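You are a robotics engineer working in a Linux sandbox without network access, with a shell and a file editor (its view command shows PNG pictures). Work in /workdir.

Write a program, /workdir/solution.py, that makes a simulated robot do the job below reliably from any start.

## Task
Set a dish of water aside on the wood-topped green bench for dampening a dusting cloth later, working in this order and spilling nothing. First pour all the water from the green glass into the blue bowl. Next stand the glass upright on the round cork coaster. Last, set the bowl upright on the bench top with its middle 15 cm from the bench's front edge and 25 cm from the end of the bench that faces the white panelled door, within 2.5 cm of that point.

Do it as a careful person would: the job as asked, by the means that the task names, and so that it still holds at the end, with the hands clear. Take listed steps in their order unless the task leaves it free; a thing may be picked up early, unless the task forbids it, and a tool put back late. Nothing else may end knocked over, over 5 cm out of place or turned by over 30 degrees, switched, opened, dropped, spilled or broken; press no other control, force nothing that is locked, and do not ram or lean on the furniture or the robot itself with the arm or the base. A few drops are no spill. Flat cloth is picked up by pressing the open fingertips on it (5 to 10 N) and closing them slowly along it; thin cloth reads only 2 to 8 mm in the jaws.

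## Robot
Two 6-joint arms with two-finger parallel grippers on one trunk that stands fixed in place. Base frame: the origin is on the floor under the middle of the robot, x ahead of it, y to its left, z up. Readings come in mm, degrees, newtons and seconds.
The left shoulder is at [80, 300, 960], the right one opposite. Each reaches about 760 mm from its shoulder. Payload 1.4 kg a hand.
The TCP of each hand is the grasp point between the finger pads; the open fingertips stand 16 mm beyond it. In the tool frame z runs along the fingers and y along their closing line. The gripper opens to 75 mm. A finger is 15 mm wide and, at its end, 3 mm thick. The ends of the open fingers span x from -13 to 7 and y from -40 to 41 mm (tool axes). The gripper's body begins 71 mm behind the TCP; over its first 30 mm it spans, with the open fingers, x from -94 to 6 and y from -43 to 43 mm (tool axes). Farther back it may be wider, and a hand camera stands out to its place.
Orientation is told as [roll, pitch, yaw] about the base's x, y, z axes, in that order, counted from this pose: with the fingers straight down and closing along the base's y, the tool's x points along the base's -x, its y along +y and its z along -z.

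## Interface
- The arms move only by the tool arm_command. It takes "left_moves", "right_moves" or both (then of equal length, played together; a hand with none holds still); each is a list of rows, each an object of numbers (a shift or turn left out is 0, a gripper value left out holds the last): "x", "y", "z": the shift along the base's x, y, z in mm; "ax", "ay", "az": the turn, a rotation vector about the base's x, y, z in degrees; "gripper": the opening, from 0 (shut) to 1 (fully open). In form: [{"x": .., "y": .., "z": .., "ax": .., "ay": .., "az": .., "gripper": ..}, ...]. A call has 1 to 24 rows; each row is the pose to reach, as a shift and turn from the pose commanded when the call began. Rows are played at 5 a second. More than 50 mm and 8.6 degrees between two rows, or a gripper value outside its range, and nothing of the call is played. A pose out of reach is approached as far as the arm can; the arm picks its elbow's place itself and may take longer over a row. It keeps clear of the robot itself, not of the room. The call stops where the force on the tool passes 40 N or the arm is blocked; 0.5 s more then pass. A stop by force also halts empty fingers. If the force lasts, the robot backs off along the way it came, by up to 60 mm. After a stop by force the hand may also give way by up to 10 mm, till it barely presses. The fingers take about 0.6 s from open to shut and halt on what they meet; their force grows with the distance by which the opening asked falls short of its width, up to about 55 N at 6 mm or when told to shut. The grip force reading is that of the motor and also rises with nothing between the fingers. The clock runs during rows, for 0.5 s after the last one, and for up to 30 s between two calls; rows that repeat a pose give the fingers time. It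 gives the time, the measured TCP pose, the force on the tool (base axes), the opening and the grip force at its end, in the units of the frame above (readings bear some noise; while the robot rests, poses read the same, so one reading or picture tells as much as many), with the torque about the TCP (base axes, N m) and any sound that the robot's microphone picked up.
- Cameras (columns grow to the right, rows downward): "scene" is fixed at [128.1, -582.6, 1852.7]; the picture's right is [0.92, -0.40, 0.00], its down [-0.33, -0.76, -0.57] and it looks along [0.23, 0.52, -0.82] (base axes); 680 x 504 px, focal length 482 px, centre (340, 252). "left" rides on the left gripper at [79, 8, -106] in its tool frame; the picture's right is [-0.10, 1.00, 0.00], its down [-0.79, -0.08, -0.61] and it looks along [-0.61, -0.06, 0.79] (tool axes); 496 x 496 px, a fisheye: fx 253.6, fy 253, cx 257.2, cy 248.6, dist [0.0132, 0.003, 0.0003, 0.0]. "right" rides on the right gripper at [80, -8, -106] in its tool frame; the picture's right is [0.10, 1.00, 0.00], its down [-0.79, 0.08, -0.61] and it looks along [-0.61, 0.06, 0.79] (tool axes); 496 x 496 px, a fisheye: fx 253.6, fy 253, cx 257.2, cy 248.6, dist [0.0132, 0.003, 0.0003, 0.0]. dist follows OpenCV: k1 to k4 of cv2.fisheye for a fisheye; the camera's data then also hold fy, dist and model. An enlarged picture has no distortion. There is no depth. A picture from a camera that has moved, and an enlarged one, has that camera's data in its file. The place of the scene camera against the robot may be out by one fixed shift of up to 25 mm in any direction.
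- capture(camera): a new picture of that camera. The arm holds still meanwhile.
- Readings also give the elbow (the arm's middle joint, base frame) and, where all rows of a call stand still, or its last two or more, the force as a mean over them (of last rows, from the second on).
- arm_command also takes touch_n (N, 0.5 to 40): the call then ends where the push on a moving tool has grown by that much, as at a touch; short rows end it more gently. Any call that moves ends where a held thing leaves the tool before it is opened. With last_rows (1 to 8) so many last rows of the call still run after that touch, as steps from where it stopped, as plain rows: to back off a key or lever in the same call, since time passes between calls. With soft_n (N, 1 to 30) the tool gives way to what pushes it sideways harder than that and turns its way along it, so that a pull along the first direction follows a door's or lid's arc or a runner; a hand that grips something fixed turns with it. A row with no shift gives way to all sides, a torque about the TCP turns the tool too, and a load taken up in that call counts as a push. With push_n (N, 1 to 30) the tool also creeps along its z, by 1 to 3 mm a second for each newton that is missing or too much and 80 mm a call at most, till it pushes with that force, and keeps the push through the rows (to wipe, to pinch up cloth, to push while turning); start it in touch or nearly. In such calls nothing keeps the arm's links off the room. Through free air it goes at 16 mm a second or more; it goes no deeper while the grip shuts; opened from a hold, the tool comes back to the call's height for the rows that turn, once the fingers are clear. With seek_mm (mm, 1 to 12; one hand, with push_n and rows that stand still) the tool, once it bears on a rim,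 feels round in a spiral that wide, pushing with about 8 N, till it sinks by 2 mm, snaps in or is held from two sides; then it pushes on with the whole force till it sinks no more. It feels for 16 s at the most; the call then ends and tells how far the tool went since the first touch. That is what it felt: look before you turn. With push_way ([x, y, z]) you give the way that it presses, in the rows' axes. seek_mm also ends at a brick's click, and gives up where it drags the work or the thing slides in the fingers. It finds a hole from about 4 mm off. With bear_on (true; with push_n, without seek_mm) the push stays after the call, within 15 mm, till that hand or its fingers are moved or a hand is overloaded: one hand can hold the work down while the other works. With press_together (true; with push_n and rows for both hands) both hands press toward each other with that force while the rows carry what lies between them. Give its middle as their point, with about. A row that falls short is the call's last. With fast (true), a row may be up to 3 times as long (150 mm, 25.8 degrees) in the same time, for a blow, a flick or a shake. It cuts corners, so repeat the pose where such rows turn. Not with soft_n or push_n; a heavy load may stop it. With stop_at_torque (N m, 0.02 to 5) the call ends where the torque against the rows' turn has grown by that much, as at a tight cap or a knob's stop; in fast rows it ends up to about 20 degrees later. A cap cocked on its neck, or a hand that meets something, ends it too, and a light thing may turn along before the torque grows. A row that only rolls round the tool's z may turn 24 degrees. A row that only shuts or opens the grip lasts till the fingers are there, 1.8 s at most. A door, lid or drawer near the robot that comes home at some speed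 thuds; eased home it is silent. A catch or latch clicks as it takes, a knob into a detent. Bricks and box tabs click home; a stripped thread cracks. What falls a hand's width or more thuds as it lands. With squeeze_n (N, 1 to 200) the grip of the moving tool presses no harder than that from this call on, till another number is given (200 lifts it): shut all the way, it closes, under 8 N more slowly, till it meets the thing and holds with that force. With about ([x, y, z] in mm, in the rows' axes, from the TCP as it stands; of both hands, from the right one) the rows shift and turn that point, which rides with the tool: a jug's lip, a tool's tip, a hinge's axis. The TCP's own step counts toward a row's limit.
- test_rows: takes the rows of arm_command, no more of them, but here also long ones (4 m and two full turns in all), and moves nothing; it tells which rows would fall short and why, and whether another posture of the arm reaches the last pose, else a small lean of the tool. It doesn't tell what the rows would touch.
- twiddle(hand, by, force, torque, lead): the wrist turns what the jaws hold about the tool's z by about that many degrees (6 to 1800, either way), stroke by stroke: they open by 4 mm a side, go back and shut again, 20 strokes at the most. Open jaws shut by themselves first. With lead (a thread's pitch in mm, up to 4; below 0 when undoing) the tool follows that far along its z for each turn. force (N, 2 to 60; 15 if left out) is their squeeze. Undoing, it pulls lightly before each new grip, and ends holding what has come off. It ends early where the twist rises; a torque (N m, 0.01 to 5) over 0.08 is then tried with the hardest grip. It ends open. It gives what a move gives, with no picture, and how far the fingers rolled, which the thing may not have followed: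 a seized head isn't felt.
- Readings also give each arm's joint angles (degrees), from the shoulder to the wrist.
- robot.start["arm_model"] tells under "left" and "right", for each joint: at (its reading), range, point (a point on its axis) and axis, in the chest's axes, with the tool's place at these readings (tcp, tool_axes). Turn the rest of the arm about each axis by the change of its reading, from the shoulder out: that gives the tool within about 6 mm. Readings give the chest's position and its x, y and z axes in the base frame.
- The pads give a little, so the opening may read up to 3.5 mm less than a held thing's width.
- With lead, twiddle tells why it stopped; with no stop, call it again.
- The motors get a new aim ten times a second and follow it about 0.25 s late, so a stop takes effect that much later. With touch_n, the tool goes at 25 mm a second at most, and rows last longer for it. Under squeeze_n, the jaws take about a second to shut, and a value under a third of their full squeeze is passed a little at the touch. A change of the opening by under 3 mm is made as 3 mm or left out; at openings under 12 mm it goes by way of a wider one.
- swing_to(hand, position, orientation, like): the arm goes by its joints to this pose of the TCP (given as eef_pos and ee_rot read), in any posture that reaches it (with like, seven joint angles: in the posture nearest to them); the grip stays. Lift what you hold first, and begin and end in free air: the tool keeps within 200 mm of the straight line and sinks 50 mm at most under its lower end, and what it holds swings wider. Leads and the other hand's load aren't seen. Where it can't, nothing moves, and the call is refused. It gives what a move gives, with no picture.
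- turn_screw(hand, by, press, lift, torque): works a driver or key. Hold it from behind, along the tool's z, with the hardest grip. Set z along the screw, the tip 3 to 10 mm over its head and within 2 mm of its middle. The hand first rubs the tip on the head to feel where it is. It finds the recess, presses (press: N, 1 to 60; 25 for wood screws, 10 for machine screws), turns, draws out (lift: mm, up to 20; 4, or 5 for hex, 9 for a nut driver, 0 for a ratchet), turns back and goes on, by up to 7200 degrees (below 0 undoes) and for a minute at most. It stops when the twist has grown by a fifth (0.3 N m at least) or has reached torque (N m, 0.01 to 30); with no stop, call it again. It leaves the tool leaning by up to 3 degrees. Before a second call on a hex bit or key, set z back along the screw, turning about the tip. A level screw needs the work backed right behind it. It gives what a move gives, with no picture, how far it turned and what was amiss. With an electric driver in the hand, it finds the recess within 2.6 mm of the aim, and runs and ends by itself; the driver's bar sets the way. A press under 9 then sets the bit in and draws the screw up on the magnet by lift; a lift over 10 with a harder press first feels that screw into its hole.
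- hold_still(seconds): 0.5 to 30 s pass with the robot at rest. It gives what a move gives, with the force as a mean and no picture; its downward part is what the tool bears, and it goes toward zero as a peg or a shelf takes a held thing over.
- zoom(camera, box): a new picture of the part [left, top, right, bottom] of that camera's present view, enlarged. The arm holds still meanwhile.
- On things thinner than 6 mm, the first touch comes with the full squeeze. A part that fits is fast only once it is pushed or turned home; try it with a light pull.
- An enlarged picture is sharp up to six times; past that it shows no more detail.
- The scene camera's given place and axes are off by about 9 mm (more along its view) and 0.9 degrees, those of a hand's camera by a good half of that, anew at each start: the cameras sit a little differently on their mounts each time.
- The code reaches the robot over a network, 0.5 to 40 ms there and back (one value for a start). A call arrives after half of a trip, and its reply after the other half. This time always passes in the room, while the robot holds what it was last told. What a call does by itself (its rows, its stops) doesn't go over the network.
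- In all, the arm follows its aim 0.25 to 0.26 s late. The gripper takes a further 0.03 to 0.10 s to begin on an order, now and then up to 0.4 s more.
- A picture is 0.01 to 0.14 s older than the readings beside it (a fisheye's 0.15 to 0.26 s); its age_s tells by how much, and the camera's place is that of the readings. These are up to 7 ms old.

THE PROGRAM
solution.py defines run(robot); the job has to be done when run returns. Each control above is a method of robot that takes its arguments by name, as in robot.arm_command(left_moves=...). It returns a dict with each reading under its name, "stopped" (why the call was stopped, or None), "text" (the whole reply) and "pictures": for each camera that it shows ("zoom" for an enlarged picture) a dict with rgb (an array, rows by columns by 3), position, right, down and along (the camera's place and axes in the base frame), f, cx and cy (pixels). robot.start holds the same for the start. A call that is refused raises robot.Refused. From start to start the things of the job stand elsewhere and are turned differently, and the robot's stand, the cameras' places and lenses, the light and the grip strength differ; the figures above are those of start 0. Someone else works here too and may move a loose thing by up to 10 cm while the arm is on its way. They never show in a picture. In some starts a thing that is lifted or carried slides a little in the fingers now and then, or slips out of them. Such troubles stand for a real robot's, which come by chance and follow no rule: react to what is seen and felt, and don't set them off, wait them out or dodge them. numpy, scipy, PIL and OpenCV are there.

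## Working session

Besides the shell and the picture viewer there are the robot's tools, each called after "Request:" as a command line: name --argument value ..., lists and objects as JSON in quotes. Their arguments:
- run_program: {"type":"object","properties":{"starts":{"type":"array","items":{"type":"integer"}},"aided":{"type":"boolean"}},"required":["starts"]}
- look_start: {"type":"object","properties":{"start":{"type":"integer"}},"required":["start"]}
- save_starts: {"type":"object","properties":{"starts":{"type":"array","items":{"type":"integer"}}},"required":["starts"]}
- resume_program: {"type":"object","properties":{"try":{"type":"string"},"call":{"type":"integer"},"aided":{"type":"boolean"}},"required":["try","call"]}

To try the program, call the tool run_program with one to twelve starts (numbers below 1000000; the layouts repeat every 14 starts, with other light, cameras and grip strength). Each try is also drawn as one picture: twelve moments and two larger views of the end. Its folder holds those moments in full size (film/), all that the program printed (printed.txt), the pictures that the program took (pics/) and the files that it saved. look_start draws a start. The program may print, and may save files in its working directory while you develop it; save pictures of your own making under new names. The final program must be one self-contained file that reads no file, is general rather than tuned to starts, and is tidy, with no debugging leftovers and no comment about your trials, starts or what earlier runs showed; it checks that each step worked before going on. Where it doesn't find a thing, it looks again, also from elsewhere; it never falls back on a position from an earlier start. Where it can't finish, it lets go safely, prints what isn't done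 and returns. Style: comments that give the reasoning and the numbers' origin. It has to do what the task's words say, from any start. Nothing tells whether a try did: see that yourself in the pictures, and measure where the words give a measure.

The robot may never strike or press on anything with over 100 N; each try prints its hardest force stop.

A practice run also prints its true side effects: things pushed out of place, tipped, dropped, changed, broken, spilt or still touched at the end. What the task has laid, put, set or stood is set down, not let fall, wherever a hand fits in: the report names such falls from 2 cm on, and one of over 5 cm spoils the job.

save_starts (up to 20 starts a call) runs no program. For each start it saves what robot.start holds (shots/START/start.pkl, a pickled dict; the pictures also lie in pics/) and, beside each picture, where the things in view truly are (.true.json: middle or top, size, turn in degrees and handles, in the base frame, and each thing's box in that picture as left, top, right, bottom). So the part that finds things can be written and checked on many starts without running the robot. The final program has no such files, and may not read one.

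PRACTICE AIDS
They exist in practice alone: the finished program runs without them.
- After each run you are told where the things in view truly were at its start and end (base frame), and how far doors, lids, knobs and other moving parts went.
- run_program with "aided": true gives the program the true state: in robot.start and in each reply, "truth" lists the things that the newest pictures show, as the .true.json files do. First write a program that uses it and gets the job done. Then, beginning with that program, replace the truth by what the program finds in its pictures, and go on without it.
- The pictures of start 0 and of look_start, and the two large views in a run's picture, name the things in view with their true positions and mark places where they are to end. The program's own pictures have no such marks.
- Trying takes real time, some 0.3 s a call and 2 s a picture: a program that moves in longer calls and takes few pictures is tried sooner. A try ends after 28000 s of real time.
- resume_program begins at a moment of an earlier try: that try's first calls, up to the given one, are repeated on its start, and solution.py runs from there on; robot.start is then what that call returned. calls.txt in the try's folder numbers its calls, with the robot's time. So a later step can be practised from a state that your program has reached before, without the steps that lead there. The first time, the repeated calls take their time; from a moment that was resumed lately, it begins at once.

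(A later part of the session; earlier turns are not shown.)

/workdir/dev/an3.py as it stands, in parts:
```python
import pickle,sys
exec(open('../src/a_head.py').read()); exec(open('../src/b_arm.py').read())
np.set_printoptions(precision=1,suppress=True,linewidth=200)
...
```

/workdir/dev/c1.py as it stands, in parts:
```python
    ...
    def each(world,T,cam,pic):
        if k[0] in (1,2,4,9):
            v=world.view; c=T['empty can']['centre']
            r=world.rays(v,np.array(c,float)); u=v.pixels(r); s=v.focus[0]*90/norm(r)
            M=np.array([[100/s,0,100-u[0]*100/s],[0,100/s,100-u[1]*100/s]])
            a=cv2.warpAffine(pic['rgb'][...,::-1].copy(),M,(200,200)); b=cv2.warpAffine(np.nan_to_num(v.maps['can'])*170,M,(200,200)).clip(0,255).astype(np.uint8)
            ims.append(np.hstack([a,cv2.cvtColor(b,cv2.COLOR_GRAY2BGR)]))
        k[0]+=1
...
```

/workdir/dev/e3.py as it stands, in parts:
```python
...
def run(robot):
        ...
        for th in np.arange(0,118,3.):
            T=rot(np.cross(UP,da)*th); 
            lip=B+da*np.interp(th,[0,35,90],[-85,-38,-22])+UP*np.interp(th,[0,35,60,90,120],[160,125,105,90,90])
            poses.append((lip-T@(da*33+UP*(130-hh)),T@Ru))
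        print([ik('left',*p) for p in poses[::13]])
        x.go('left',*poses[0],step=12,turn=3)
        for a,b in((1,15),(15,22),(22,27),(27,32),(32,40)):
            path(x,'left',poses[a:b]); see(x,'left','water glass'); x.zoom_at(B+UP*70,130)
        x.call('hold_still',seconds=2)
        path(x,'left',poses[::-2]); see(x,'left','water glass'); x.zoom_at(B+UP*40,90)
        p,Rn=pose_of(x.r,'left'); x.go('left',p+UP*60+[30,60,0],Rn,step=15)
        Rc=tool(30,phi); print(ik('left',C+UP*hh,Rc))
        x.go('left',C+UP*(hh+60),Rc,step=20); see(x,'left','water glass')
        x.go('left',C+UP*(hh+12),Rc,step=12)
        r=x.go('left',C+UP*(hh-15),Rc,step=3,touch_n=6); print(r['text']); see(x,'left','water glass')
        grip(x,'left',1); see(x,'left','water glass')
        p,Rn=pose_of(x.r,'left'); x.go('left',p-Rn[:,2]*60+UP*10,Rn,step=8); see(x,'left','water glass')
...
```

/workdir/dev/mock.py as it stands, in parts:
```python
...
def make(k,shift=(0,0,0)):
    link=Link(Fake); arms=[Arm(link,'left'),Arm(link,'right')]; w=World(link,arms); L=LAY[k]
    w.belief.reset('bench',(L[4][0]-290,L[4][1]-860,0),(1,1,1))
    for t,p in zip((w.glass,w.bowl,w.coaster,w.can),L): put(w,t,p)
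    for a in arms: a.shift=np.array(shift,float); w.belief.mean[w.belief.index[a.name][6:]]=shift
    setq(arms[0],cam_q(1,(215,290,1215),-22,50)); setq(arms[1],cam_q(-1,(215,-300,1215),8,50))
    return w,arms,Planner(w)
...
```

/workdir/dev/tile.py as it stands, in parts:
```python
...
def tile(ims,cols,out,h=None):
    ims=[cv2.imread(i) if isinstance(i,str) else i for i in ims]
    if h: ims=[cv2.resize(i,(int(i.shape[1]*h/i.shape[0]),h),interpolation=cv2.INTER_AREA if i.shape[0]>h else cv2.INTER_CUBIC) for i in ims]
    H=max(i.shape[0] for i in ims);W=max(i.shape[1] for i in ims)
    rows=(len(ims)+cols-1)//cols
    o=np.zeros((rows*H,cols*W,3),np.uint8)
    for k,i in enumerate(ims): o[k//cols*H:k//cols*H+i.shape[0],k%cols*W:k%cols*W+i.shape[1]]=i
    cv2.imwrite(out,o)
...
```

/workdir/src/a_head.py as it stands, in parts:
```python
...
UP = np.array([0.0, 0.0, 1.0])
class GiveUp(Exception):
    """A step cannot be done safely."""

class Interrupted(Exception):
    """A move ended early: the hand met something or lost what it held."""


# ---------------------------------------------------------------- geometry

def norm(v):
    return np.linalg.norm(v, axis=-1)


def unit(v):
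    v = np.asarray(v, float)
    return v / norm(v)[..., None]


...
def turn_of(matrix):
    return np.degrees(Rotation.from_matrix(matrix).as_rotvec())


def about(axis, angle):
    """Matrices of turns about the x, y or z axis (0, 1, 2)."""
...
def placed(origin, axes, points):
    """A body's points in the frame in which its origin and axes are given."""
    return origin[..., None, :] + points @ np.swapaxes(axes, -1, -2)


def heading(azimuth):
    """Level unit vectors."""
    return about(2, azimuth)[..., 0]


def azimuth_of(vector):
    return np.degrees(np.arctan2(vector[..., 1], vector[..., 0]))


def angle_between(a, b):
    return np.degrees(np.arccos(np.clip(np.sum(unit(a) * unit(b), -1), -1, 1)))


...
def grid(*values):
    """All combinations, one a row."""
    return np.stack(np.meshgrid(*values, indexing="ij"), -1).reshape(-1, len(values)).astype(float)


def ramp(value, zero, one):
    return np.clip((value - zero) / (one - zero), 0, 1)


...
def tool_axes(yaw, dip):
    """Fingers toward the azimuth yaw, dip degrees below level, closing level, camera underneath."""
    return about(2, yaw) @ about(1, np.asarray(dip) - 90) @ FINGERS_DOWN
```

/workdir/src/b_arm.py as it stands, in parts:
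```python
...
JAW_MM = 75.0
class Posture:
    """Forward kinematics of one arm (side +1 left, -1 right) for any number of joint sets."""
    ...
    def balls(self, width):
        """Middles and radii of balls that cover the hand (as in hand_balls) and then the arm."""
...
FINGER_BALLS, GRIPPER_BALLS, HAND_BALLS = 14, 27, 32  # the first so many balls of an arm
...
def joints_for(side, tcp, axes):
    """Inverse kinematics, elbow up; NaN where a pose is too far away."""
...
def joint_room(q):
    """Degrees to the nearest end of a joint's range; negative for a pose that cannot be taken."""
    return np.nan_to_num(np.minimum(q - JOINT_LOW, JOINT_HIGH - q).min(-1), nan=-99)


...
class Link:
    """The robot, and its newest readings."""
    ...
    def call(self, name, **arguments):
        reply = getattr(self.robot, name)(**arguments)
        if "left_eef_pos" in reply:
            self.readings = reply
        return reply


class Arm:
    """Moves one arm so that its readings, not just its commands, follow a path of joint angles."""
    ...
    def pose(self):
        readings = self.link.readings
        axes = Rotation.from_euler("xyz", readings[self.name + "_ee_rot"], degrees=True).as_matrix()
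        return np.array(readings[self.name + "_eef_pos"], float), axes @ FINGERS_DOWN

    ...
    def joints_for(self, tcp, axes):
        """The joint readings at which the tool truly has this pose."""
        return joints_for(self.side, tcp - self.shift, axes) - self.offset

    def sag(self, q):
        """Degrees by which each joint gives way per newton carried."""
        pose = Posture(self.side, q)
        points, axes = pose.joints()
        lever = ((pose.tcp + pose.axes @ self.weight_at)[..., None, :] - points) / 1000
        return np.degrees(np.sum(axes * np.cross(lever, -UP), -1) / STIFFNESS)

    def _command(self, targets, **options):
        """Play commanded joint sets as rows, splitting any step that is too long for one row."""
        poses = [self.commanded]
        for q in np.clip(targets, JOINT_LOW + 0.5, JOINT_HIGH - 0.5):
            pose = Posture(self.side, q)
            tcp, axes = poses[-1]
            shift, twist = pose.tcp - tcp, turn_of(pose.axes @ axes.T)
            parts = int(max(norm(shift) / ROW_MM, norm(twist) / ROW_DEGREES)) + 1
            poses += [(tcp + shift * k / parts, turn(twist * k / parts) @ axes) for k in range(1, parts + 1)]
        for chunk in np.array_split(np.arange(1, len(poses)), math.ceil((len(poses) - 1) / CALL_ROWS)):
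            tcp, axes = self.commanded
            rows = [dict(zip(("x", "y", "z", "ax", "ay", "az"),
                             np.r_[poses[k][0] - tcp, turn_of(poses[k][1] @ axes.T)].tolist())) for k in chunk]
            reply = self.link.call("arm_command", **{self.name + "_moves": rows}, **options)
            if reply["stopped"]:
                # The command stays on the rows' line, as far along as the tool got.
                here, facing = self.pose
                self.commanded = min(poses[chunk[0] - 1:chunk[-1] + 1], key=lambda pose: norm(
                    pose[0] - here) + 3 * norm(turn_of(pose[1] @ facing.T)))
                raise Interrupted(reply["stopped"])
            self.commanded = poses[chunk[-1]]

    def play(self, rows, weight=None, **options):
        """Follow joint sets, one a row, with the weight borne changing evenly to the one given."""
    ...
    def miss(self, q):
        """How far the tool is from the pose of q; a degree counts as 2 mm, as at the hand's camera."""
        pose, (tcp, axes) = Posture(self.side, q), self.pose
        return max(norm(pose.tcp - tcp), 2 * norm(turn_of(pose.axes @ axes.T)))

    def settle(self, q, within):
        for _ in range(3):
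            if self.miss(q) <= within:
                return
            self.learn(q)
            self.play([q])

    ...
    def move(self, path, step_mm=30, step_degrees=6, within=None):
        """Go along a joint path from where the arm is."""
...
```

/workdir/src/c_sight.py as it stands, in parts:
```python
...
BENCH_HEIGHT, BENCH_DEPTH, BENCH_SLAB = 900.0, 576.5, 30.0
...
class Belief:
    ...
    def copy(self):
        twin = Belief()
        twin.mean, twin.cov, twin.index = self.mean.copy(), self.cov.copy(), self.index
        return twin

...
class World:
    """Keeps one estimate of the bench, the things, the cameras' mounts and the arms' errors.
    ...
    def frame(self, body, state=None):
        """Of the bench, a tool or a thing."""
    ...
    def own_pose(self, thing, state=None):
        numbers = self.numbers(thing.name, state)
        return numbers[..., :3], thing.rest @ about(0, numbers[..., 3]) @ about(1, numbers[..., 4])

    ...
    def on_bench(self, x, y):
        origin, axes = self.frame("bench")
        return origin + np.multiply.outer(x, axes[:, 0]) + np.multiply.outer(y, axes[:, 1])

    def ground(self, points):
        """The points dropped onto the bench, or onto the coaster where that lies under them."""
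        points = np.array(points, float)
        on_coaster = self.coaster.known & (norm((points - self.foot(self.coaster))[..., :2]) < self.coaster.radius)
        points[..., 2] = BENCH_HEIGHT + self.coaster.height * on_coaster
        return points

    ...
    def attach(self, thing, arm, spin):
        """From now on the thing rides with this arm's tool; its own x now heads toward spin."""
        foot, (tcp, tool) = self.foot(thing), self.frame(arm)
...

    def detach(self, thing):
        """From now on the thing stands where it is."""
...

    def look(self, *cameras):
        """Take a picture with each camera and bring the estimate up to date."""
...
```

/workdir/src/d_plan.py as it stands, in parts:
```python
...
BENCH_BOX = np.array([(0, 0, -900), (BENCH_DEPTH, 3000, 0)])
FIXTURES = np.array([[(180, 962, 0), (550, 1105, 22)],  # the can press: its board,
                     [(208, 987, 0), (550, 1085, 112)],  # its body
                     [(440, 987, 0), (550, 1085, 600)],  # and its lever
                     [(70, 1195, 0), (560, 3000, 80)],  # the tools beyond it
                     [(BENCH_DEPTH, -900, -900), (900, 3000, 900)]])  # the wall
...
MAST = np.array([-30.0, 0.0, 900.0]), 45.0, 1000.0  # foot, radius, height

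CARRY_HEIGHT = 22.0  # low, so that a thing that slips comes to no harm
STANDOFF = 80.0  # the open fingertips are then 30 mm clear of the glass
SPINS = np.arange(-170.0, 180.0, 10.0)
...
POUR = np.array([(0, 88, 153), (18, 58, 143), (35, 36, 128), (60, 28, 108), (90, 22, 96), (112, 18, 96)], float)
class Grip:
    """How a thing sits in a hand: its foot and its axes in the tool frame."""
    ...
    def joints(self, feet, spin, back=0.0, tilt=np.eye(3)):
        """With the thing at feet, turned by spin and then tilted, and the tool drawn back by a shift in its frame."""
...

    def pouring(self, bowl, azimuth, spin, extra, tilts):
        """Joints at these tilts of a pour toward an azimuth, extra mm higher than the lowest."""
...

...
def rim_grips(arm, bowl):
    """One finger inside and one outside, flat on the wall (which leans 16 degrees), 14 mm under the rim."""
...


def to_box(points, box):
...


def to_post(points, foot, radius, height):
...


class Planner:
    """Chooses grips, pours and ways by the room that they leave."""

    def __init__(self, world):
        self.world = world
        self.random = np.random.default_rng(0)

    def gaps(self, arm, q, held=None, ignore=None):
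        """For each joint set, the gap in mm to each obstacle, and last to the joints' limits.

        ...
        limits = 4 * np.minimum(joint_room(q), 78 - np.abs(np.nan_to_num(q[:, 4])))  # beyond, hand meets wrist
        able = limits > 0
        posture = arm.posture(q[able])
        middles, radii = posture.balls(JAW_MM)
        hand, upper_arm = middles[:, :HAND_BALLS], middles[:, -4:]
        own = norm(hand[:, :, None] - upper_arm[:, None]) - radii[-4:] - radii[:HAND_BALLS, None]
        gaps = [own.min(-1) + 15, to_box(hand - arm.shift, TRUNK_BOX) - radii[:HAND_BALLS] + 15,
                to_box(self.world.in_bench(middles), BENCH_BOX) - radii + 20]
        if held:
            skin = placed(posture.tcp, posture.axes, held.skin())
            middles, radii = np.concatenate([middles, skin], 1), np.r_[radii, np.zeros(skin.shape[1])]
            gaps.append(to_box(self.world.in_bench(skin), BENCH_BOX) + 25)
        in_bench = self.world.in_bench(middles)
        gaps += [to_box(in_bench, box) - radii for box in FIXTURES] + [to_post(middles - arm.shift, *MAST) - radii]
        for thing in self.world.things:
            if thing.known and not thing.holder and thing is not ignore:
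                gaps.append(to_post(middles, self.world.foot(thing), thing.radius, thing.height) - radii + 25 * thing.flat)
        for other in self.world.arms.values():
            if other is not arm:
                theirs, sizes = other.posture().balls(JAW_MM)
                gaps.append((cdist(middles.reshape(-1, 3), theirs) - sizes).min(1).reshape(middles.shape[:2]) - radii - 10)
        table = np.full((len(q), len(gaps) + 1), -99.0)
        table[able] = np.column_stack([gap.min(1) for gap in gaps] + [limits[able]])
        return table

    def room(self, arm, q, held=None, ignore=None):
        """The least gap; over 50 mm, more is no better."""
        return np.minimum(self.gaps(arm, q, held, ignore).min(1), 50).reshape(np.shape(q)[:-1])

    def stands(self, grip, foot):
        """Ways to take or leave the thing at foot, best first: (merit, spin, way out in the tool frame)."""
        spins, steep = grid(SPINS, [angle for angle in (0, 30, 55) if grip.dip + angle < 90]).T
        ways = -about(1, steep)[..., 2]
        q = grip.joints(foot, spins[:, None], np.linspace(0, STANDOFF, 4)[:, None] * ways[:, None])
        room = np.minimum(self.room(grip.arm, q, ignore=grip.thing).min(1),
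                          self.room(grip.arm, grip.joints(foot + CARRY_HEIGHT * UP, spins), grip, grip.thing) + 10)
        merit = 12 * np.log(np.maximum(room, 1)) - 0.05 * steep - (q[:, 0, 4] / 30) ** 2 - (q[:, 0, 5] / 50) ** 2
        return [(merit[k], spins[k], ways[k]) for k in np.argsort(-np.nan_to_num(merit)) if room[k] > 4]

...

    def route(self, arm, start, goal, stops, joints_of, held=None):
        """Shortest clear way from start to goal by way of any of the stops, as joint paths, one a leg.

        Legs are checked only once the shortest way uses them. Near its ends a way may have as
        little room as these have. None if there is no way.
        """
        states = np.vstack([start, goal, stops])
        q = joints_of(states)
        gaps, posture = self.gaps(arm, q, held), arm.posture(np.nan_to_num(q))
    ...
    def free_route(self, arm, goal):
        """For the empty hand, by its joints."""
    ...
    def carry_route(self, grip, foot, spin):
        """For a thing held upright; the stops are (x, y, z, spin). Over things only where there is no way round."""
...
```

```bash
cd /workdir; python3 - <<'E'
s=open('src/d_plan.py').read()
s=s.replace('''        self.random = np.random.default_rng(0)

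    def gaps(self, arm, q, held=None, ignore=None):''','''        self.random = np.random.default_rng(0)
        self.blind = True  # till the bench has been searched, anything may stand anywhere on it

    def gaps(self, arm, q, held=None, ignore=()):''')
s=s.replace('''        if held:
            skin = placed(posture.tcp, posture.axes, held.skin())
            middles, radii = np.concatenate([middles, skin], 1), np.r_[radii, np.zeros(skin.shape[1])]
            gaps.append(to_box(self.world.in_bench(skin), BENCH_BOX) + 25)
        in_bench = self.world.in_bench(middles)
        gaps += [to_box(in_bench, box) - radii for box in FIXTURES] + [to_post(middles - arm.shift, *MAST) - radii]
        for thing in self.world.things:
            if thing.known and not thing.holder and thing is not ignore:
''','''        if self.blind:
            gaps.append(to_box(self.world.in_bench(middles), BENCH_BOX + THINGS_HEIGHT * UP) - radii)
        if held:
            skin = placed(posture.tcp, posture.axes, held.skin())
            middles, radii = np.concatenate([middles, skin], 1), np.r_[radii, np.zeros(skin.shape[1])]
            gaps.append(to_box(self.world.in_bench(skin), BENCH_BOX) + 25)
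            if self.world.coaster not in ignore:  # what slips over its edge would land askew
                gaps.append(to_post(skin, self.world.foot(self.world.coaster), self.world.coaster.radius, 40) + 20)
        in_bench = self.world.in_bench(middles)
        gaps += [to_box(in_bench, box) - radii for box in FIXTURES] + [to_post(middles - arm.shift, *MAST) - radii]
        for thing in self.world.things:
            if thing.known and not thing.holder and thing not in ignore:
''')
s=s.replace("def room(self, arm, q, held=None, ignore=None):","def room(self, arm, q, held=None, ignore=()):")
s=s.replace("CARRY_HEIGHT = 22.0","THINGS_HEIGHT = 140.0  # over the tallest loose thing, the glass on the coaster\nCARRY_HEIGHT = 22.0")
a=s.index("    def stands("); b=s.index("    def route(")
s=s[:a]+'''    def views(self, arm, target):
        """Joint sets, best first, that show the hand's camera a point from nearby, with the hand
        above all things and the arm out of the scene camera's lines of sight to them."""
        yaw, dip, distance = self.random.uniform((-80, 25, 280), (80, 70, 800), (400, 3)).T
        axes = tool_axes(yaw, dip)
        q = arm.joints_for(target - distance[:, None] * axes[..., 2] - axes @ self.world.mounts[arm.name][0], axes)
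        good = self.room(arm, q) > 35
        q, distance = q[good], distance[good]
        middles, radii = arm.posture(q).balls(JAW_MM)
        merit = -distance / 20 - (q[:, 4] / 20) ** 2
        eye = np.array(self.world.link.robot.start["pictures"]["scene"]["position"])
        for thing in self.world.things:
            if thing.known:
                aside = norm(np.cross(middles - eye, unit(self.world.foot(thing) - eye))) - radii
                merit -= 12 * ramp(aside.min(1), 70, 10)
        return [q[k] for k in np.argsort(-merit) if not self.low(arm, q[k])]

    @staticmethod
    def low(arm, q):
        """Whether the hand is down among the things, where one that is moved could get in its way."""
        middles, radii = arm.posture(q).balls(JAW_MM)
        return (middles[..., 2] - radii)[..., :HAND_BALLS].min(-1) < BENCH_HEIGHT + THINGS_HEIGHT + 15

    def stands(self, grip, foot):
        """Ways to take or leave the thing at foot, best first: (merit, spin, way out in the tool frame)."""
        spins, steep = grid(SPINS, [angle for angle in (0, 30, 55) if grip.dip + angle < 90]).T
        ways = -about(1, steep)[..., 2]
        q = grip.joints(foot, spins[:, None], np.linspace(0, STANDOFF, 4)[:, None] * ways[:, None])
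        lifted = grip.joints(foot + CARRY_HEIGHT * UP, spins)
        room = np.minimum(self.room(grip.arm, q, ignore=[grip.thing]).min(1),
                          self.room(grip.arm, lifted, grip, [grip.thing, self.world.coaster]) + 10)
        merit = merit_of(room, q) - 0.05 * steep - 0.01 * np.abs(q[:, 0] - grip.arm.q).max(1)
        return [(merit[k], spins[k], ways[k]) for k in np.argsort(-merit) if room[k] > 4]

    def pours(self, grip):
        """Ways to pour, best first: (merit, azimuth, spin, extra height). The hand stays beside the stream."""
        spins, across, extra = grid(SPINS[::2], (-90, -75, -60, -45, 45, 60, 75, 90), (0, 10, 20)).T
        azimuths, bowl = spins - across, self.world.foot(self.world.bowl)
        q = grip.pouring(bowl, azimuths[:, None], spins[:, None], extra[:, None], np.linspace(0, POUR[-1, 0], 8))
        able = joint_room(q).min(1) > 3
        q, azimuths, spins, extra = q[able], azimuths[able], spins[able], extra[able]
        # The glass's own way past the bowl is set by POUR.
        room = np.minimum(self.room(grip.arm, q, ignore=[grip.thing]),
                          self.room(grip.arm, q, grip, [grip.thing, self.world.bowl])).min(1)
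        far = norm(bowl - 120 * heading(azimuths) - self.world.foot(grip.thing))
        merit = merit_of(room, q) - 0.3 * extra - 0.015 * far
        return [(merit[k], azimuths[k], spins[k], extra[k]) for k in np.argsort(-merit) if room[k] > 10]

'''+s[b:]
s=s.replace('''class Planner:''','''def merit_of(room, paths):
    """Room counts, the more the scarcer it is, and a wrist that is swung or rolled far counts against."""
    swing, roll = np.nan_to_num(np.abs(paths[..., 4:]).max(1)).T
    return 12 * np.log(np.maximum(room, 1)) - (swing / 30) ** 2 - (roll / 70) ** 2


class Planner:''')
open('src/d_plan.py','w').write(s)

s=open('src/a_head.py').read()
s=s.replace('''class Interrupted(Exception):
    """A move ended early: the hand met something or lost what it held."""
''','''class Interrupted(Exception):
    """A move went wrong: the hand met something, fell short, or is losing what it holds."""


class Changed(Exception):
    """Something is no longer where the plan took it to be."""
''')
open('src/a_head.py','w').write(s)

s=open('src/b_arm.py').read()
s=s.replace('''                # The command stays on the rows' line, as far along as the tool got.
                here, facing = self.pose
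                self.commanded = min(poses[chunk[0] - 1:chunk[-1] + 1], key=lambda pose: norm(
                    pose[0] - here) + 3 * norm(turn_of(pose[1] @ facing.T)))
                raise Interrupted(reply["stopped"])
            self.commanded = poses[chunk[-1]]
''','''                # The command stays on the rows' line, as far along as the tool got.
                got = Posture(self.side, self.q - self.weight * self.sag(self.q))
                self.commanded = min(poses[chunk[0] - 1:chunk[-1] + 1], key=lambda pose: norm(
                    pose[0] - got.tcp) + 3 * norm(turn_of(pose[1] @ got.axes.T)))
                raise Interrupted(reply["stopped"])
            self.commanded = poses[chunk[-1]]
''')
open('src/b_arm.py','w').write(s)
E
cat > src/e_job.py <<'E'


# ---------------------------------------------------------------- the job

BOWL_GOAL = (150.0, 250.0)  # bench frame: from the front edge and from the end by the door
HOP = 75.0  # between two looks while a hand is down among the things
GLASS_WEIGHT, BOWL_WEIGHT, WATER_WEIGHT = 2.2, 3.4, 0.6  # first guesses; the arm's sag corrects them


class Job:
    def __init__(self, robot):
        self.link = Link(robot)
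        self.left, self.right = Arm(self.link, "left"), Arm(self.link, "right")
        self.world = World(self.link, [self.left, self.right])
        self.planner = Planner(self.world)
        self.grip = None  # how the thing in hand sat there when the present plan was made
        self.grip_width = 0.0
        self.way_out = -UP  # tool frame
        self.poured = False

    # Looking

    def watch(self, *cameras):
        """Look, and have the plan made anew if it no longer fits what is seen."""
        world = self.world
        before = {thing: world.own_pose(thing)[0].copy() for thing in world.things if thing.known}
        world.look(*cameras)
        log('look', cameras, describe(self))
        if self.grip:
            self.check_hold()
        for thing in world.things:
            if thing.missed and not thing.seen and not thing.holder:
                raise Changed(f"the {thing.name} is gone from its place")
            if thing.known and (thing not in before or norm(world.own_pose(thing)[0] - before[thing]) > 9):
                raise Changed(f"the {thing.name} has moved")

    def look_at(self, arm, target):
        for q in self.planner.views(arm, target)[:4]:
            legs = self.planner.free_route(arm, q)
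            if legs:
                for leg in legs:
                    self.go(arm, leg)
                self.world.look("scene", arm.name)
                log('look_at', arm.name, describe(self))
                return True
        return False

    def find(self, thing):
        """Look from ever new places till the thing is seen: near where it was, then all over the bench."""
        world = self.world
        arms = [arm for arm in (self.left, self.right) if not (self.grip and self.grip.arm is arm)]
        for k, (x, y) in enumerate(np.tile(grid((150, 350), (750, 350, 1000)), (2, 1))):
            if thing.seen:
                return True
            thing.known = thing.known and k < 3
            target = world.foot(thing) if thing.known else world.on_bench(x, y)
            self.look_at(min(arms, key=lambda arm: norm(arm.posture().shoulder - target) + 300 * self.planner.random.random()), target)
        return thing.seen

    def need(self, *things):
        for thing in things:
            if (not thing.known or thing.missed and not thing.seen) and not thing.holder and not self.find(thing):
                raise GiveUp(f"the {thing.name} is nowhere to be seen")

    def survey(self):
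        """Find the bench and the things. Views from several postures also tell the arms' errors."""
        world = self.world
        world.look("scene")
        if not world.front_known:
            raise GiveUp("the bench is nowhere to be seen")
        for arm, along in ((self.left, 800), (self.right, 100), (self.left, 450), (self.right, 450)):
            self.look_at(arm, world.on_bench(200, along))
        if not world.end_known:
            raise GiveUp("the end of the bench is nowhere to be seen")
        self.need(world.glass, world.bowl, world.coaster)
        if not world.can.known:
            self.find(world.can)
        self.planner.blind = False

    # Moving

    def go(self, arm, path, within=8.0):
        """Move, slowly with a load or among the things, and check that the arm got there."""
        path = np.reshape(path, (-1, 6))
        if self.grip and self.grip.arm is arm:
            arm.move(path, 13, 4)
        elif self.planner.low(arm, path).any():
            arm.move(path, 16, 5)
        else:
            arm.move(path)
        first = arm.miss(path[-1])
        if first > 35:
            raise Interrupted("the arm fell short")
        arm.settle(path[-1], within)
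        log('go', arm.name, 'miss %.1f -> %.1f' % (first, arm.miss(path[-1])), 'w %.2f' % arm.weight, 'width', arm.width)

    def follow(self, arm, legs):
        """Go along a route; among the things in hops, with a look before each."""
        for path in legs:
            steps = np.r_[0, norm(np.diff(arm.posture(path).tcp, axis=0))] * self.planner.low(arm, path)
            count = math.ceil(steps.sum() / HOP)
            hops = np.ceil(np.cumsum(steps) / max(steps.sum(), 1) * count - 1e-6)
            for hop in np.split(path, np.flatnonzero(np.diff(hops[1:])) + 2):
                self.go(arm, hop)
                self.watch("scene", arm.name)

    # Holding

    def present_grip(self, thing):
        return Grip(thing.holder, thing, *self.world.own_pose(thing))

    def check_hold(self):
        arm, thing = self.grip.arm, self.grip.thing
        grip = self.present_grip(thing)
        if abs(arm.width - self.grip_width) > 3.5:
            raise Interrupted(f"the {thing.name} has slipped")
        if -grip.foot @ grip.rest[:, 2] > thing.height - 7 or abs(grip.dip - self.grip.dip) > 15:
            raise Interrupted(f"the {thing.name} has slid too far in the fingers")

    def take(self, thing, arm, grips, later_merit):
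        """Unless it is held already, lift the thing with the grip that also suits what is to follow."""
        if thing.holder:
            self.grip = self.present_grip(thing)
            return self.grip
        self.need(thing)
        options = []
        for grip in grips(arm, thing):
            later = later_merit(grip)
            options += [(merit + later, grip, spin, way) for merit, spin, way in self.planner.stands(grip, self.world.foot(thing))[:3]]
        for merit, grip, spin, way in sorted(options, key=lambda option: -option[0])[:8]:
            legs = self.planner.free_route(arm, grip.joints(self.world.foot(thing), spin, STANDOFF * way))
            if legs:
                break
        else:
            raise GiveUp(f"the hand cannot get at the {thing.name}")
        log('take', thing.name, 'dip %.0f spin %.0f merit %.0f' % (grip.dip, spin, merit), way, len(legs))
        self.way_out = way
        self.follow(arm, legs)
        # The glass has 5 mm to spare on each side, so the aim is put right twice on the way in.
        for far, near in ((STANDOFF, 35), (35, 0)):
            path = grip.joints(self.world.foot(thing), spin, np.linspace(far, near, 5)[:, None] * way)
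            if not joint_room(path).min() > 0:
                raise Changed("the grip is out of reach after all")
            self.go(arm, path[0], within=2)
            self.go(arm, path[1:], within=2)
            self.watch(arm.name)
        arm.grip(0)
        log('shut', arm.width)
        wall = (58, 69) if thing is self.world.glass else (2, 16)
        if not wall[0] < arm.width < wall[1]:
            raise Interrupted(f"the fingers have missed the {thing.name}")
        foot = self.world.foot(thing)
        self.world.attach(thing, arm, spin)
        self.grip, self.grip_width = self.present_grip(thing), arm.width
        self.lift(foot, spin)
        return self.take(thing, arm, grips, later_merit)

    def lift(self, foot, spin):
        grip, arm = self.grip, self.grip.arm
        is_glass = grip.thing is self.world.glass
        weight = (GLASS_WEIGHT if is_glass else BOWL_WEIGHT) + WATER_WEIGHT * (is_glass != self.poured)
        arm.weight_at = grip.foot + 0.4 * grip.thing.height * grip.rest[:, 2]
        path = grip.joints(foot + np.linspace(0, CARRY_HEIGHT, 9)[1:, None] * UP, spin)
        arm.play(path, weight)
        first = arm.miss(path[-1])
        arm.settle(path[-1], 4)
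        log('lift miss %.1f -> %.1f w %.2f' % (first, arm.miss(path[-1]), arm.weight), arm.width)
        self.watch(arm.name, "scene")

    def put_down(self, foot, spin):
        """Stand the held thing at foot, let go of it and draw the hand back."""
        grip, arm = self.grip, self.grip.arm
        self.go(arm, grip.joints(foot + 6 * UP, spin), within=3)
        # The joints give by over 10 mm a newton. So with the load no longer made up for, the thing
        # surely rests on the surface, and an aim 5 mm too low presses by a mere half newton.
        arm.play(grip.joints(foot + np.linspace(5, -5, 8)[:, None] * UP, spin), weight=0)
        log('down', self.world.foot(grip.thing) - foot, arm.width)
        self.let_go(arm)

    def let_go(self, arm):
        arm.weight, arm.trim = 0.0, np.zeros(6)
        arm.play([arm.q])  # slack, so that the hand doesn't spring away
        if self.grip:
            self.world.detach(self.grip.thing)
            self.grip = None
        arm.grip(JAW_MM)
        if arm.width < JAW_MM - 3:
            raise GiveUp("the fingers don't open")
        posture = arm.posture()
        path = arm.joints_for(posture.tcp + np.linspace(0, STANDOFF, 6)[1:, None] * (posture.axes @ self.way_out), posture.axes)
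        self.go(arm, path[joint_room(path) > 0])

    def stand(self, goal):
        """Carry the held thing to the place that goal(grip) names, and leave it there."""
        grip, arm = self.grip, self.grip.arm
        for _, spin, way, aside in self.places(grip, goal())[:6]:
            legs = self.planner.carry_route(grip, goal() + aside + CARRY_HEIGHT * UP, spin)
            if legs:
                break
        else:
            raise Interrupted(f"held like this, the {grip.thing.name} cannot be brought to its place")
        log('stand', grip.thing.name, 'spin', spin, way, aside, len(legs))
        self.follow(arm, legs)
        self.grip, self.way_out = self.present_grip(grip.thing), way
        self.go(arm, self.grip.joints(goal() + aside + CARRY_HEIGHT * UP, spin), within=3)
        self.put_down(goal() + aside, spin)

    def places(self, grip, goal):
        """As Planner.stands, but at the end of the arm's reach up to 18 mm short of goal."""
        options = []
        for short in (0, 6, 12, 18):
            aside = -short * heading(azimuth_of(goal - grip.arm.posture().shoulder))
            options += [(merit - short, spin, way, aside) for merit, spin, way in self.planner.stands(grip, goal + aside)[:2]]
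        return sorted(options, key=lambda option: -option[0])

    def recover(self):
        """After a mishap: put down what is held, right where it is, and get the hands clear."""
        if self.grip:
            arm, thing = self.grip.arm, self.grip.thing
            foot, axes = self.world.frame(thing)
            if abs(arm.width - self.grip_width) < 3.5:
                self.grip = self.present_grip(thing)
                self.put_down(self.world.ground(foot), azimuth_of(axes[:, 0]))
            else:
                self.let_go(arm)
        for arm in (self.left, self.right):
            if arm.width < JAW_MM - 3:
                self.let_go(arm)
        self.world.look("scene", "left", "right")

    # The steps

    def pour(self):
        world, planner, arm = self.world, self.planner, self.left
        self.need(world.bowl, world.coaster)
        grip = self.take(world.glass, arm, side_grips, lambda grip: best(planner.pours(grip)) + best(self.places(grip, self.on_coaster())))
        for _, azimuth, spin, extra in planner.pours(grip)[:6]:
            start = arm.posture(grip.pouring(world.foot(world.bowl), azimuth, spin, extra, 0.0))
            legs = planner.carry_route(grip, start.tcp + start.axes @ grip.foot, spin)
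            if legs:
                break
        else:
            raise Interrupted("held like this, the glass cannot be poured from")
        log('pour', azimuth, spin, extra, len(legs))
        self.follow(arm, legs)

        def tilted(tilts):
            return self.present_grip(world.glass).pouring(world.foot(world.bowl), azimuth, spin, extra, tilts)

        full, tilt = POUR[-1, 0], 0.0
        empty = min(arm.weight, GLASS_WEIGHT)
        way_back = tilted(np.linspace(0, full, 20))
        try:
            # 3 degrees a row give a calm stream. The last look comes before any water can run.
            arm.play(tilted(np.arange(0, 31, 3.0)))
            arm.settle(tilted(30.0), 4)
            self.watch("scene", "left", "right")
            arm.play(tilted(np.arange(30, 73, 3.0)))
            log('72', arm.miss(tilted(72.0)), describe(self))
            arm.play(tilted(np.linspace(74.5, full, 16)), weight=empty)
            log('112', arm.miss(tilted(full)), describe(self))
            arm.settle(tilted(full), 6)
            self.link.call("hold_still", seconds=3)
            world.look("scene", "left", "right")
            foot, axes = world.frame(world.glass)
            lip = foot + world.glass.height * axes[:, 2] - world.glass.radius * unit(UP - axes[2, 2] * axes[:, 2])
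            log('poured', angle_between(axes[:, 2], UP), lip - world.foot(world.bowl), 'w', arm.weight, describe(self))
            self.poured = angle_between(axes[:, 2], UP) > 100
        finally:
            reached = np.argmin(norm(way_back - arm.q))
            arm.move(way_back[reached::-1], 20, 6)
            arm.settle(way_back[0], 4)
            log('upright w', arm.weight)
        self.watch("scene", "left")
        return self.poured

    def on_coaster(self):
        return self.world.ground(self.world.foot(self.world.coaster))

    def bowl_goal(self):
        return self.world.on_bench(*BOWL_GOAL)

    def bring(self, thing, arm, grips, goal, tolerance):
        """True once the thing has been seen to stand at goal(); else one try at getting it there."""
        if not thing.holder and thing.seen and norm((self.world.foot(thing) - goal())[:2]) < tolerance:
            return True
        self.take(thing, arm, grips, lambda grip: best(self.places(grip, goal())))
        self.stand(goal)
        self.world.look(arm.name)
        self.look_at(arm, goal())
        self.find(thing)
        log('placed', thing.name, self.world.foot(thing) - goal())
        return False

    def stand_glass(self):
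        self.need(self.world.coaster)
        return self.bring(self.world.glass, self.left, side_grips, self.on_coaster, 20)

    def set_bowl(self):
        return self.bring(self.world.bowl, self.right, rim_grips, self.bowl_goal, 12)

    def persist(self, step):
        """Repeat a step till it reports success. Each repeat starts from what is seen then."""
        mishaps = 0
        for _ in range(25):
            try:
                if step():
                    return
            except Changed as change:
                log('CHANGED', change)
            except Interrupted as mishap:
                log('INTERRUPTED', mishap)
                mishaps += 1
                self.recover()
                if mishaps > 6:
                    raise GiveUp(str(mishap))
        raise GiveUp("it did not come right in many tries")


def best(options):
    return options[0][0] if options else -100.0


def run(robot):
    job = Job(robot)
    steps = [("pouring the water into the bowl", job.pour),
             ("standing the glass on the coaster", job.stand_glass),
             ("setting the bowl at its place", job.set_bowl)]
    try:
        job.survey()
        while steps:
            job.persist(steps[0][1])
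            steps.pop(0)
        print("Done: the water is in the bowl, the glass on the coaster and the bowl at its place.")
    except (GiveUp, Interrupted, robot.Refused) as reason:
        print(f"Not done: {', '.join(name for name, _ in steps)}; {reason}.")
        try:
            job.recover()
        except (GiveUp, Interrupted, robot.Refused) as reason:
            print(f"The hands could not be cleared; {reason}.")
E
cat > dev/devlog.py <<'E'

import pickle, time
np.set_printoptions(precision=1,suppress=True,linewidth=220)
NAMES={'glass':'water glass','bowl':'stoneware bowl','can':'empty can','coaster':'cork coaster'}
TRUTH={}; CALLS=[]
def log(*a): print(len(CALLS)-1,*a)
def describe(job):
    w=job.world; out=''
    for t in w.things:
        if not t.known: out+=f' {t.name[:3]}?'; continue
        f,ax=w.frame(t); out+=f' {t.name[:3]}{"+" if t.seen else "!" if t.missed else "-"}'
        T=TRUTH.get(NAMES[t.name])
        if T and 'centre' in T: out+=str(f+ax[:,2]*{'glass':65,'bowl':31,'can':61,'coaster':3}[t.name]-T['centre']).replace('  ',' ').replace('[ ','[')
        else: out+=str(f.round())
        if t.holder:
            g=job.present_grip(t); out+=' H(h %.1f dip %.1f z %.1f tilt %.1f)'%(-g.foot@g.rest[:,2],g.dip,f[2]-900,angle_between(ax[:,2],UP))
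    return out
class Logged:
    def __init__(s,robot):
        s._r=robot; s.start=robot.start; s.Refused=robot.Refused; s.note('start',{},robot.start)
    def note(s,name,kw,r):
        CALLS.append((name,kw,r))
        for t in r.get('truth') or []: TRUTH[t['name']]=t
        if r.get('stopped'): log('STOP',r['stopped'])
        for l in r.get('text','').split('\n'):
            if any(k in l for k in ('sound','reach','short','thud')): log('TEXT',l[:200])
    def __getattr__(s,name):
        def f(**kw):
            r=getattr(s._r,name)(**kw); s.note(name,kw,r); return r
        return f
_run=run
def run(robot):
    L=Logged(robot); t=time.process_time()
    try: _run(L)
    finally:
        pickle.dump(CALLS,open('log.pkl','wb')); print('cpu %.0f'%(time.process_time()-t),'pictures',sum(c[0]=='capture' for c in CALLS))
E
cat > build.sh <<'E'
cd /workdir; cat src/a_head.py src/b_arm.py src/c_sight.py src/d_plan.py src/e_job.py dev/devlog.py > solution.py; python3 -c "import ast;ast.parse(open('/workdir/solution.py').read())"
E
sh build.sh; sed -i 's/ignore=grip.thing/ignore=[grip.thing]/' src/d_plan.py
cat > dev/m2.py <<'E'
from mock import *
for k in range(14):
    w,(l,r),p=make(k); p.blind=False; t=time.time(); out=''
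    for g in rim_grips(r,w.bowl):
        a=p.stands(g,w.foot(w.bowl)); c=p.stands(g,w.on_bench(150,250))
        f=lambda a:'%3.0f/%4.0f'%(a[0][0],a[0][1]) if a else '   -    '
        out+=' |%2.0f %s %s'%(g.dip,f(a),f(c))
    print(k,out,'%.1f'%(time.time()-t), len(p.views(l,w.on_bench(200,800))), len(p.views(r,w.on_bench(200,100))), len(p.views(l,w.on_bench(200,450))), len(p.views(r,w.on_bench(200,450))),'%.1f'%(time.time()-t))
E
cd dev; OMP_NUM_THREADS=1 python3 m2.py
```

```text
0  |71  45/  80  44/  50 |71  44/   0  44/ -20 |61  45/  80  45/  40 |61  45/   0  45/ -20 |47  45/  70  45/  30 |47  45/   0  45/ -10 |36  45/  50  45/  30 |36  45/  10  45/ -10 0.3 36 43 42 32 0.4
1  |71  39/ 110  36/  90 |71  39/ -50  37/ -70 |61  46/  70  44/  40 |61  44/   0  44/ -20 |47  46/  70  45/  30 |47  45/  10  45/ -10 |36  46/  60  45/  20 |36  45/  10  45/ -10 0.2 28 33 34 25 0.3
2  |71  43/ 120  44/  50 |71  44/ -10  44/ -20 |61  44/  90  45/  40 |61  45/  10  45/ -10 |47  44/  80  45/  40 |47  45/  10  45/ -10 |36  45/  70  45/  40 |36  45/  20  45/   0 0.3 36 45 41 33 0.4
3  |71  38/ 120  44/  60 |71  38/ -40  44/ -30 |61  44/  70  45/  40 |61  44/  10  45/ -10 |47  45/  60  45/  40 |47  45/  20  45/ -10 |36  45/  60  45/  30 |36  45/  20  45/   0 0.3 38 44 42 29 0.4
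4  |71  44/  80  38/  70 |71  43/ -50  39/ -80 |61  45/  50  44/  30 |61  45/ -20  44/ -30 |47  45/  40  45/  20 |47  45/ -10  45/ -20 |36  45/  30  45/  10 |36  45/   0  45/ -20 0.3 22 31 19 29 0.4
5  |71  43/ 100  44/  50 |71  44/ -10  44/ -20 |61  44/  80  45/  40 |61  45/  10  45/ -20 |47  45/  60  45/  30 |47  45/  10  45/ -10 |36  45/  50  45/  30 |36  45/  20  45/ -10 0.3 36 43 42 32 0.5
6  |71  44/  80  44/  50 |71  44/ -10  44/ -20 |61  44/  70  45/  40 |61  45/   0  45/ -20 |47  45/  60  45/  30 |47  45/   0  45/ -10 |36  45/  50  45/  30 |36  45/  10  45/ -10 0.3 36 43 41 32 0.5
7  |71  44/  60  44/  50 |71  44/ -10  44/ -20 |61  45/  50  45/  40 |61  45/   0  45/ -20 |47  45/  50  45/  30 |47  45/   0  45/ -10 |36  45/  50  45/  30 |36  45/   0  45/ -10 0.3 36 43 41 32 0.5
8  |71  43/ 100  44/  60 |71  43/ -30  44/ -10 |61  45/  70  45/  50 |61  45/  10  45/   0 |47  45/  60  45/  50 |47  45/  20  45/   0 |36  45/  60  45/  40 |36  45/  20  45/   0 0.3 37 40 42 32 0.5
9  |71    -      44/  70 |71    -      44/ -30 |61  44/ 110  45/  50 |61  44/   0  45/ -10 |47  45/ 100  45/  40 |47  45/  30  45/   0 |36  46/  80  45/  40 |36  45/  30  45/   0 0.4 39 45 45 28 0.6
10  |71    -      44/  60 |71    -      44/ -30 |61  44/  90  45/  40 |61  44/   0  45/ -10 |47  45/  70  45/  40 |47  45/  20  45/ -10 |36  45/  70  45/  30 |36  45/  30  45/   0 0.3 38 44 42 29 0.4
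11  |71  46/  80  36/  90 |71  44/ -70  37/ -70 |61  46/  70  44/  40 |61  45/ -10  44/ -20 |47  46/  60  45/  30 |47  45/   0  45/ -10 |36  45/  60  45/  20 |36  45/   0  45/ -10 0.4 28 33 34 25 0.5
12  |71    -      36/  90 |71    -      37/ -70 |61    -      44/  40 |61    -      44/ -20 |47  45/  50  45/  30 |47  45/   0  45/ -10 |36  45/  40  45/  20 |36  45/  10  45/ -10 0.3 28 33 34 25 0.4
13  |71  43/ 110  44/  50 |71  43/ -30  44/ -20 |61  45/  70  45/  40 |61  45/  10  45/ -20 |47  45/  60  45/  30 |47  45/  20  45/ -10 |36  45/  60  45/  30 |36  45/  20  45/ -10 0.4 36 43 42 32 0.5
```

```bash
cd /workdir; sh build.sh
```

```text
(no output)
```

Request:
run_program --starts '[0]' --aided true

```text
start 0: the program ran to its end; ended at 273 s after 202 calls; force stops 0; side effects: none; picture: runs/007_start0/film.png
truly, at the start (base frame, mm): water glass middle [541.0, 76.0, 965.0], turned -130.0 degrees; stoneware bowl middle [403.0, -113.0, 931.0], turned -110.0 degrees; cork coaster middle [613.0, 265.0, 903.0], turned 46.0 degrees; utility bench top top [617.0, 380.0, 900.0], turned -90.0 degrees; empty can middle [450.0, 311.0, 961.0], turned -110.0 degrees
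truly, at the end (base frame, mm): water glass middle [551.0, 74.0, 965.0], turned -127.0 degrees; stoneware bowl middle [403.0, -113.0, 931.0], turned -110.0 degrees; cork coaster middle [613.0, 265.0, 903.0], turned 46.0 degrees; utility bench top top [617.0, 380.0, 900.0], turned -90.0 degrees; empty can middle [450.0, 311.0, 961.0], turned -110.0 degrees
truly, parts that move: can press ram slides from -1 (shut) to 107 (open) mm: -0 at the start, -0 to -0 on the way, -0 at the end; can press lever turns from 0 (shut) to 80 (open) degrees: -0 at the start, -0 to -0 on the way, -0 at the end
4.5 -0. ]
139 shut 63.2
140 lift miss 1.1 -> 1.1 w 2.80 63.2
142 look ('left', 'scene')  gla+[8. -4.1 -0.2] H(h 85.9 dip 40.1 z 19.9 tilt 0.4) bow+[9.1 -4. -0. ] can+[9.7 -5.4 0. ] coa+[9.9 -4.5 -0. ]
142 INTERRUPTED held like this, the glass cannot be poured from
143 go left miss 0.9 -> 0.9 w 2.80 width 63.2
144 down [ 1.7  0.2 -1.2] 63.2
147 go left miss 4.1 -> 4.1 w 0.00 width 75.0
150 take glass dip 40 spin -20 merit -8 [-0. -0. -1.] 1
151 go left miss 1.1 -> 1.1 w 0.00 width 75.0
153 look ('scene', 'left')  gla+[8.3 -4.6 0. ] bow+[9.1 -3.8 -0. ] can-[9.7 -5.2 0. ] coa+[9.9 -4.3 -0. ]
155 go left miss 2.5 -> 1.8 w 0.00 width 75.0
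157 go left miss 4.6 -> 0.4 w 0.00 width 75.0
158 look ('left',)  gla+[8.4 -4.6 0. ] bow+[9.1 -3.8 -0. ] can-[9.7 -5.2 0. ] coa+[9.9 -4.3 -0. ]
159 go left miss 0.9 -> 0.9 w 0.00 width 75.0
160 go left miss 1.2 -> 1.2 w 0.00 width 75.0
161 look ('left',)  gla+[8.5 -4.6 -0. ] bow-[9.1 -3.9 -0. ] can-[9.7 -5.2 0. ] coa+[9.8 -4.3 -0. ]
162 shut 63.2
163 lift miss 2.2 -> 2.2 w 2.80 63.2
165 look ('left', 'scene')  gla+[8.3 -3.8 -0.4] H(h 86.0 dip 39.9 z 18.6 tilt 0.5) bow+[9.2 -3.9 -0. ] can+[9.7 -5.2 0. ] coa+[9.8 -4.3 -0. ]
165 INTERRUPTED held like this, the glass cannot be poured from
166 go left miss 2.9 -> 2.9 w 2.80 width 63.2
167 down [ 1.7 -0.8 -1.2] 63.2
170 go left miss 4.2 -> 4.2 w 0.00 width 75.0
173 take glass dip 40 spin -20 merit -8 [-0. -0. -1.] 1
174 go left miss 2.5 -> 2.5 w 0.00 width 75.0
176 look ('scene', 'left')  gla+[8.6 -4.4 0. ] bow+[9.1 -3.9 -0. ] can-[9.7 -5.2 0. ] coa+[9.7 -4.3 -0. ]
177 go left miss 1.6 -> 1.6 w 0.00 width 75.0
179 go left miss 2.9 -> 1.1 w 0.00 width 75.0
180 look ('left',)  gla+[8.7 -4.4 0. ] bow+[9.1 -3.9 0. ] can-[9.7 -5.2 0. ] coa+[9.7 -4.3 -0. ]
184 go left miss 2.2 -> 4.1 w 0.00 width 75.0
186 go left miss 3.4 -> 1.6 w 0.00 width 75.0
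187 look ('left',)  gla+[8.7 -4.4 -0. ] bow-[9.1 -3.9 0. ] can-[9.6 -5.2 0. ] coa+[9.7 -4.3 -0. ]
188 shut 63.2
189 lift miss 2.7 -> 2.7 w 2.80 63.2
191 look ('left', 'scene')  gla+[8.4 -3.8 -0.7] H(h 85.9 dip 40.4 z 18.3 tilt 0.2) bow+[9.1 -3.9 0. ] can+[9.6 -5.2 0. ] coa+[9.7 -4.3 -0. ]
191 INTERRUPTED held like this, the glass cannot be poured from
192 go left miss 2.1 -> 2.1 w 2.80 width 63.2
193 down [ 1.7  0.2 -1.9] 63.2
196 go left miss 3.8 -> 3.8 w 0.00 width 75.0
Not done: pouring the water into the bowl, standing the glass on the coaster, setting the bowl at its place; held like this, the glass cannot be poured from.
cpu 59 pictures 77
```

```bash
cd /workdir; head -40 runs/007_start0/printed.txt
```

```text
2 go left miss 1.9 -> 1.9 w 0.00 width 75.0
3 go left miss 3.3 -> 3.3 w 0.00 width 75.0
5 look_at left  gla+[15. -4.8 -0. ] bow+[15.1 -6.9 0. ] can+[15.8 -7.6 0. ] coa+[18.1 -6.6 -0.1]
6 go right miss 0.9 -> 0.9 w 0.00 width 75.0
7 go right miss 2.4 -> 2.4 w 0.00 width 75.0
9 look_at right  gla+[10.9 -2.6 -0. ] bow+[10.5 -3.8 0.1] can+[12.6 -5.1 -0. ] coa+[14.6 -4.8 -0.1]
10 go left miss 2.2 -> 2.2 w 0.00 width 75.0
12 look_at left  gla+[8.3 -3.  0.3] bow+[8.5 -3.7 -0.1] can+[9.9 -4.8 -0. ] coa+[11.3 -4.1 -0.1]
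13 go right miss 2.5 -> 2.5 w 0.00 width 75.0
14 go right miss 0.8 -> 0.8 w 0.00 width 75.0
16 look_at right  gla+[6.1 -2.9 0.1] bow+[6.8 -3.3 -0. ] can+[7.1 -4.9 0.1] coa+[8.5 -3.8 -0.1]
16 take glass dip 40 spin -20 merit -9 [-0. -0. -1.] 1
17 go left miss 1.0 -> 1.0 w 0.00 width 75.0
19 look ('scene', 'left')  gla+[6.5 -3.  0. ] bow+[7.3 -3.5 -0. ] can+[7.5 -5.1 0. ] coa+[8.6 -3.9 -0.1]
20 go left miss 2.9 -> 2.9 w 0.00 width 75.0
22 look ('scene', 'left')  gla+[6.4 -3.1 0. ] bow+[7.2 -3.5 -0. ] can-[7.4 -5.1 0. ] coa+[8.5 -3.9 -0.1]
26 go left miss 2.1 -> 2.1 w 0.00 width 75.0
28 go left miss 4.2 -> 0.4 w 0.00 width 75.0
29 look ('left',)  gla+[6.4 -3.3 0. ] bow+[7.3 -3.7 0. ] can-[7.3 -5.3 0. ] coa+[8.3 -4.1 -0. ]
30 go left miss 1.2 -> 1.2 w 0.00 width 75.0
33 go left miss 2.2 -> 0.6 w 0.00 width 75.0
34 look ('left',)  gla+[6.5 -3.3 -0. ] bow-[7.3 -3.8 0. ] can-[7.5 -5.3 0. ] coa+[8.5 -4.1 -0. ]
35 shut 63.7
36 lift miss 0.5 -> 0.5 w 2.80 63.7
38 look ('left', 'scene')  gla+[6.2 -3.4 -1.1] H(h 84.6 dip 40.7 z 19.9 tilt 0.2) bow+[7.3 -3.8 0. ] can+[7.5 -5.3 0. ] coa+[8.5 -4.1 -0.1]
38 INTERRUPTED held like this, the glass cannot be poured from
40 go left miss 4.3 -> 1.5 w 3.02 width 63.7
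41 down [ 1.6 -1.4 -1.3] 63.7
44 go left miss 4.1 -> 4.1 w 0.00 width 74.8
47 take glass dip 40 spin -20 merit -8 [-0. -0. -1.] 1
48 go left miss 3.7 -> 3.7 w 0.00 width 74.8
50 look ('scene', 'left')  gla+[6.9 -3.3 0. ] bow+[7.8 -3.7 -0. ] can-[8.1 -5.3 0. ] coa+[8.9 -4.1 -0.1]
51 go left miss 1.9 -> 1.9 w 0.00 width 74.8
52 go left miss 2.0 -> 2.0 w 0.00 width 74.8
53 look ('left',)  gla+[6.9 -3.3 -0. ] bow+[7.7 -3.8 0. ] can-[7.9 -5.3 0. ] coa+[8.7 -4.1 -0.1]
54 go left miss 1.3 -> 1.3 w 0.00 width 74.8
56 go left miss 3.4 -> 1.5 w 0.00 width 74.8
57 look ('left',)  gla+[6.9 -3.3 -0. ] bow-[7.7 -3.8 0. ] can-[8. -5.3 0. ] coa+[8.7 -4.1 -0.1]
58 shut 63.7
59 lift miss 2.6 -> 2.6 w 2.80 63.7
```

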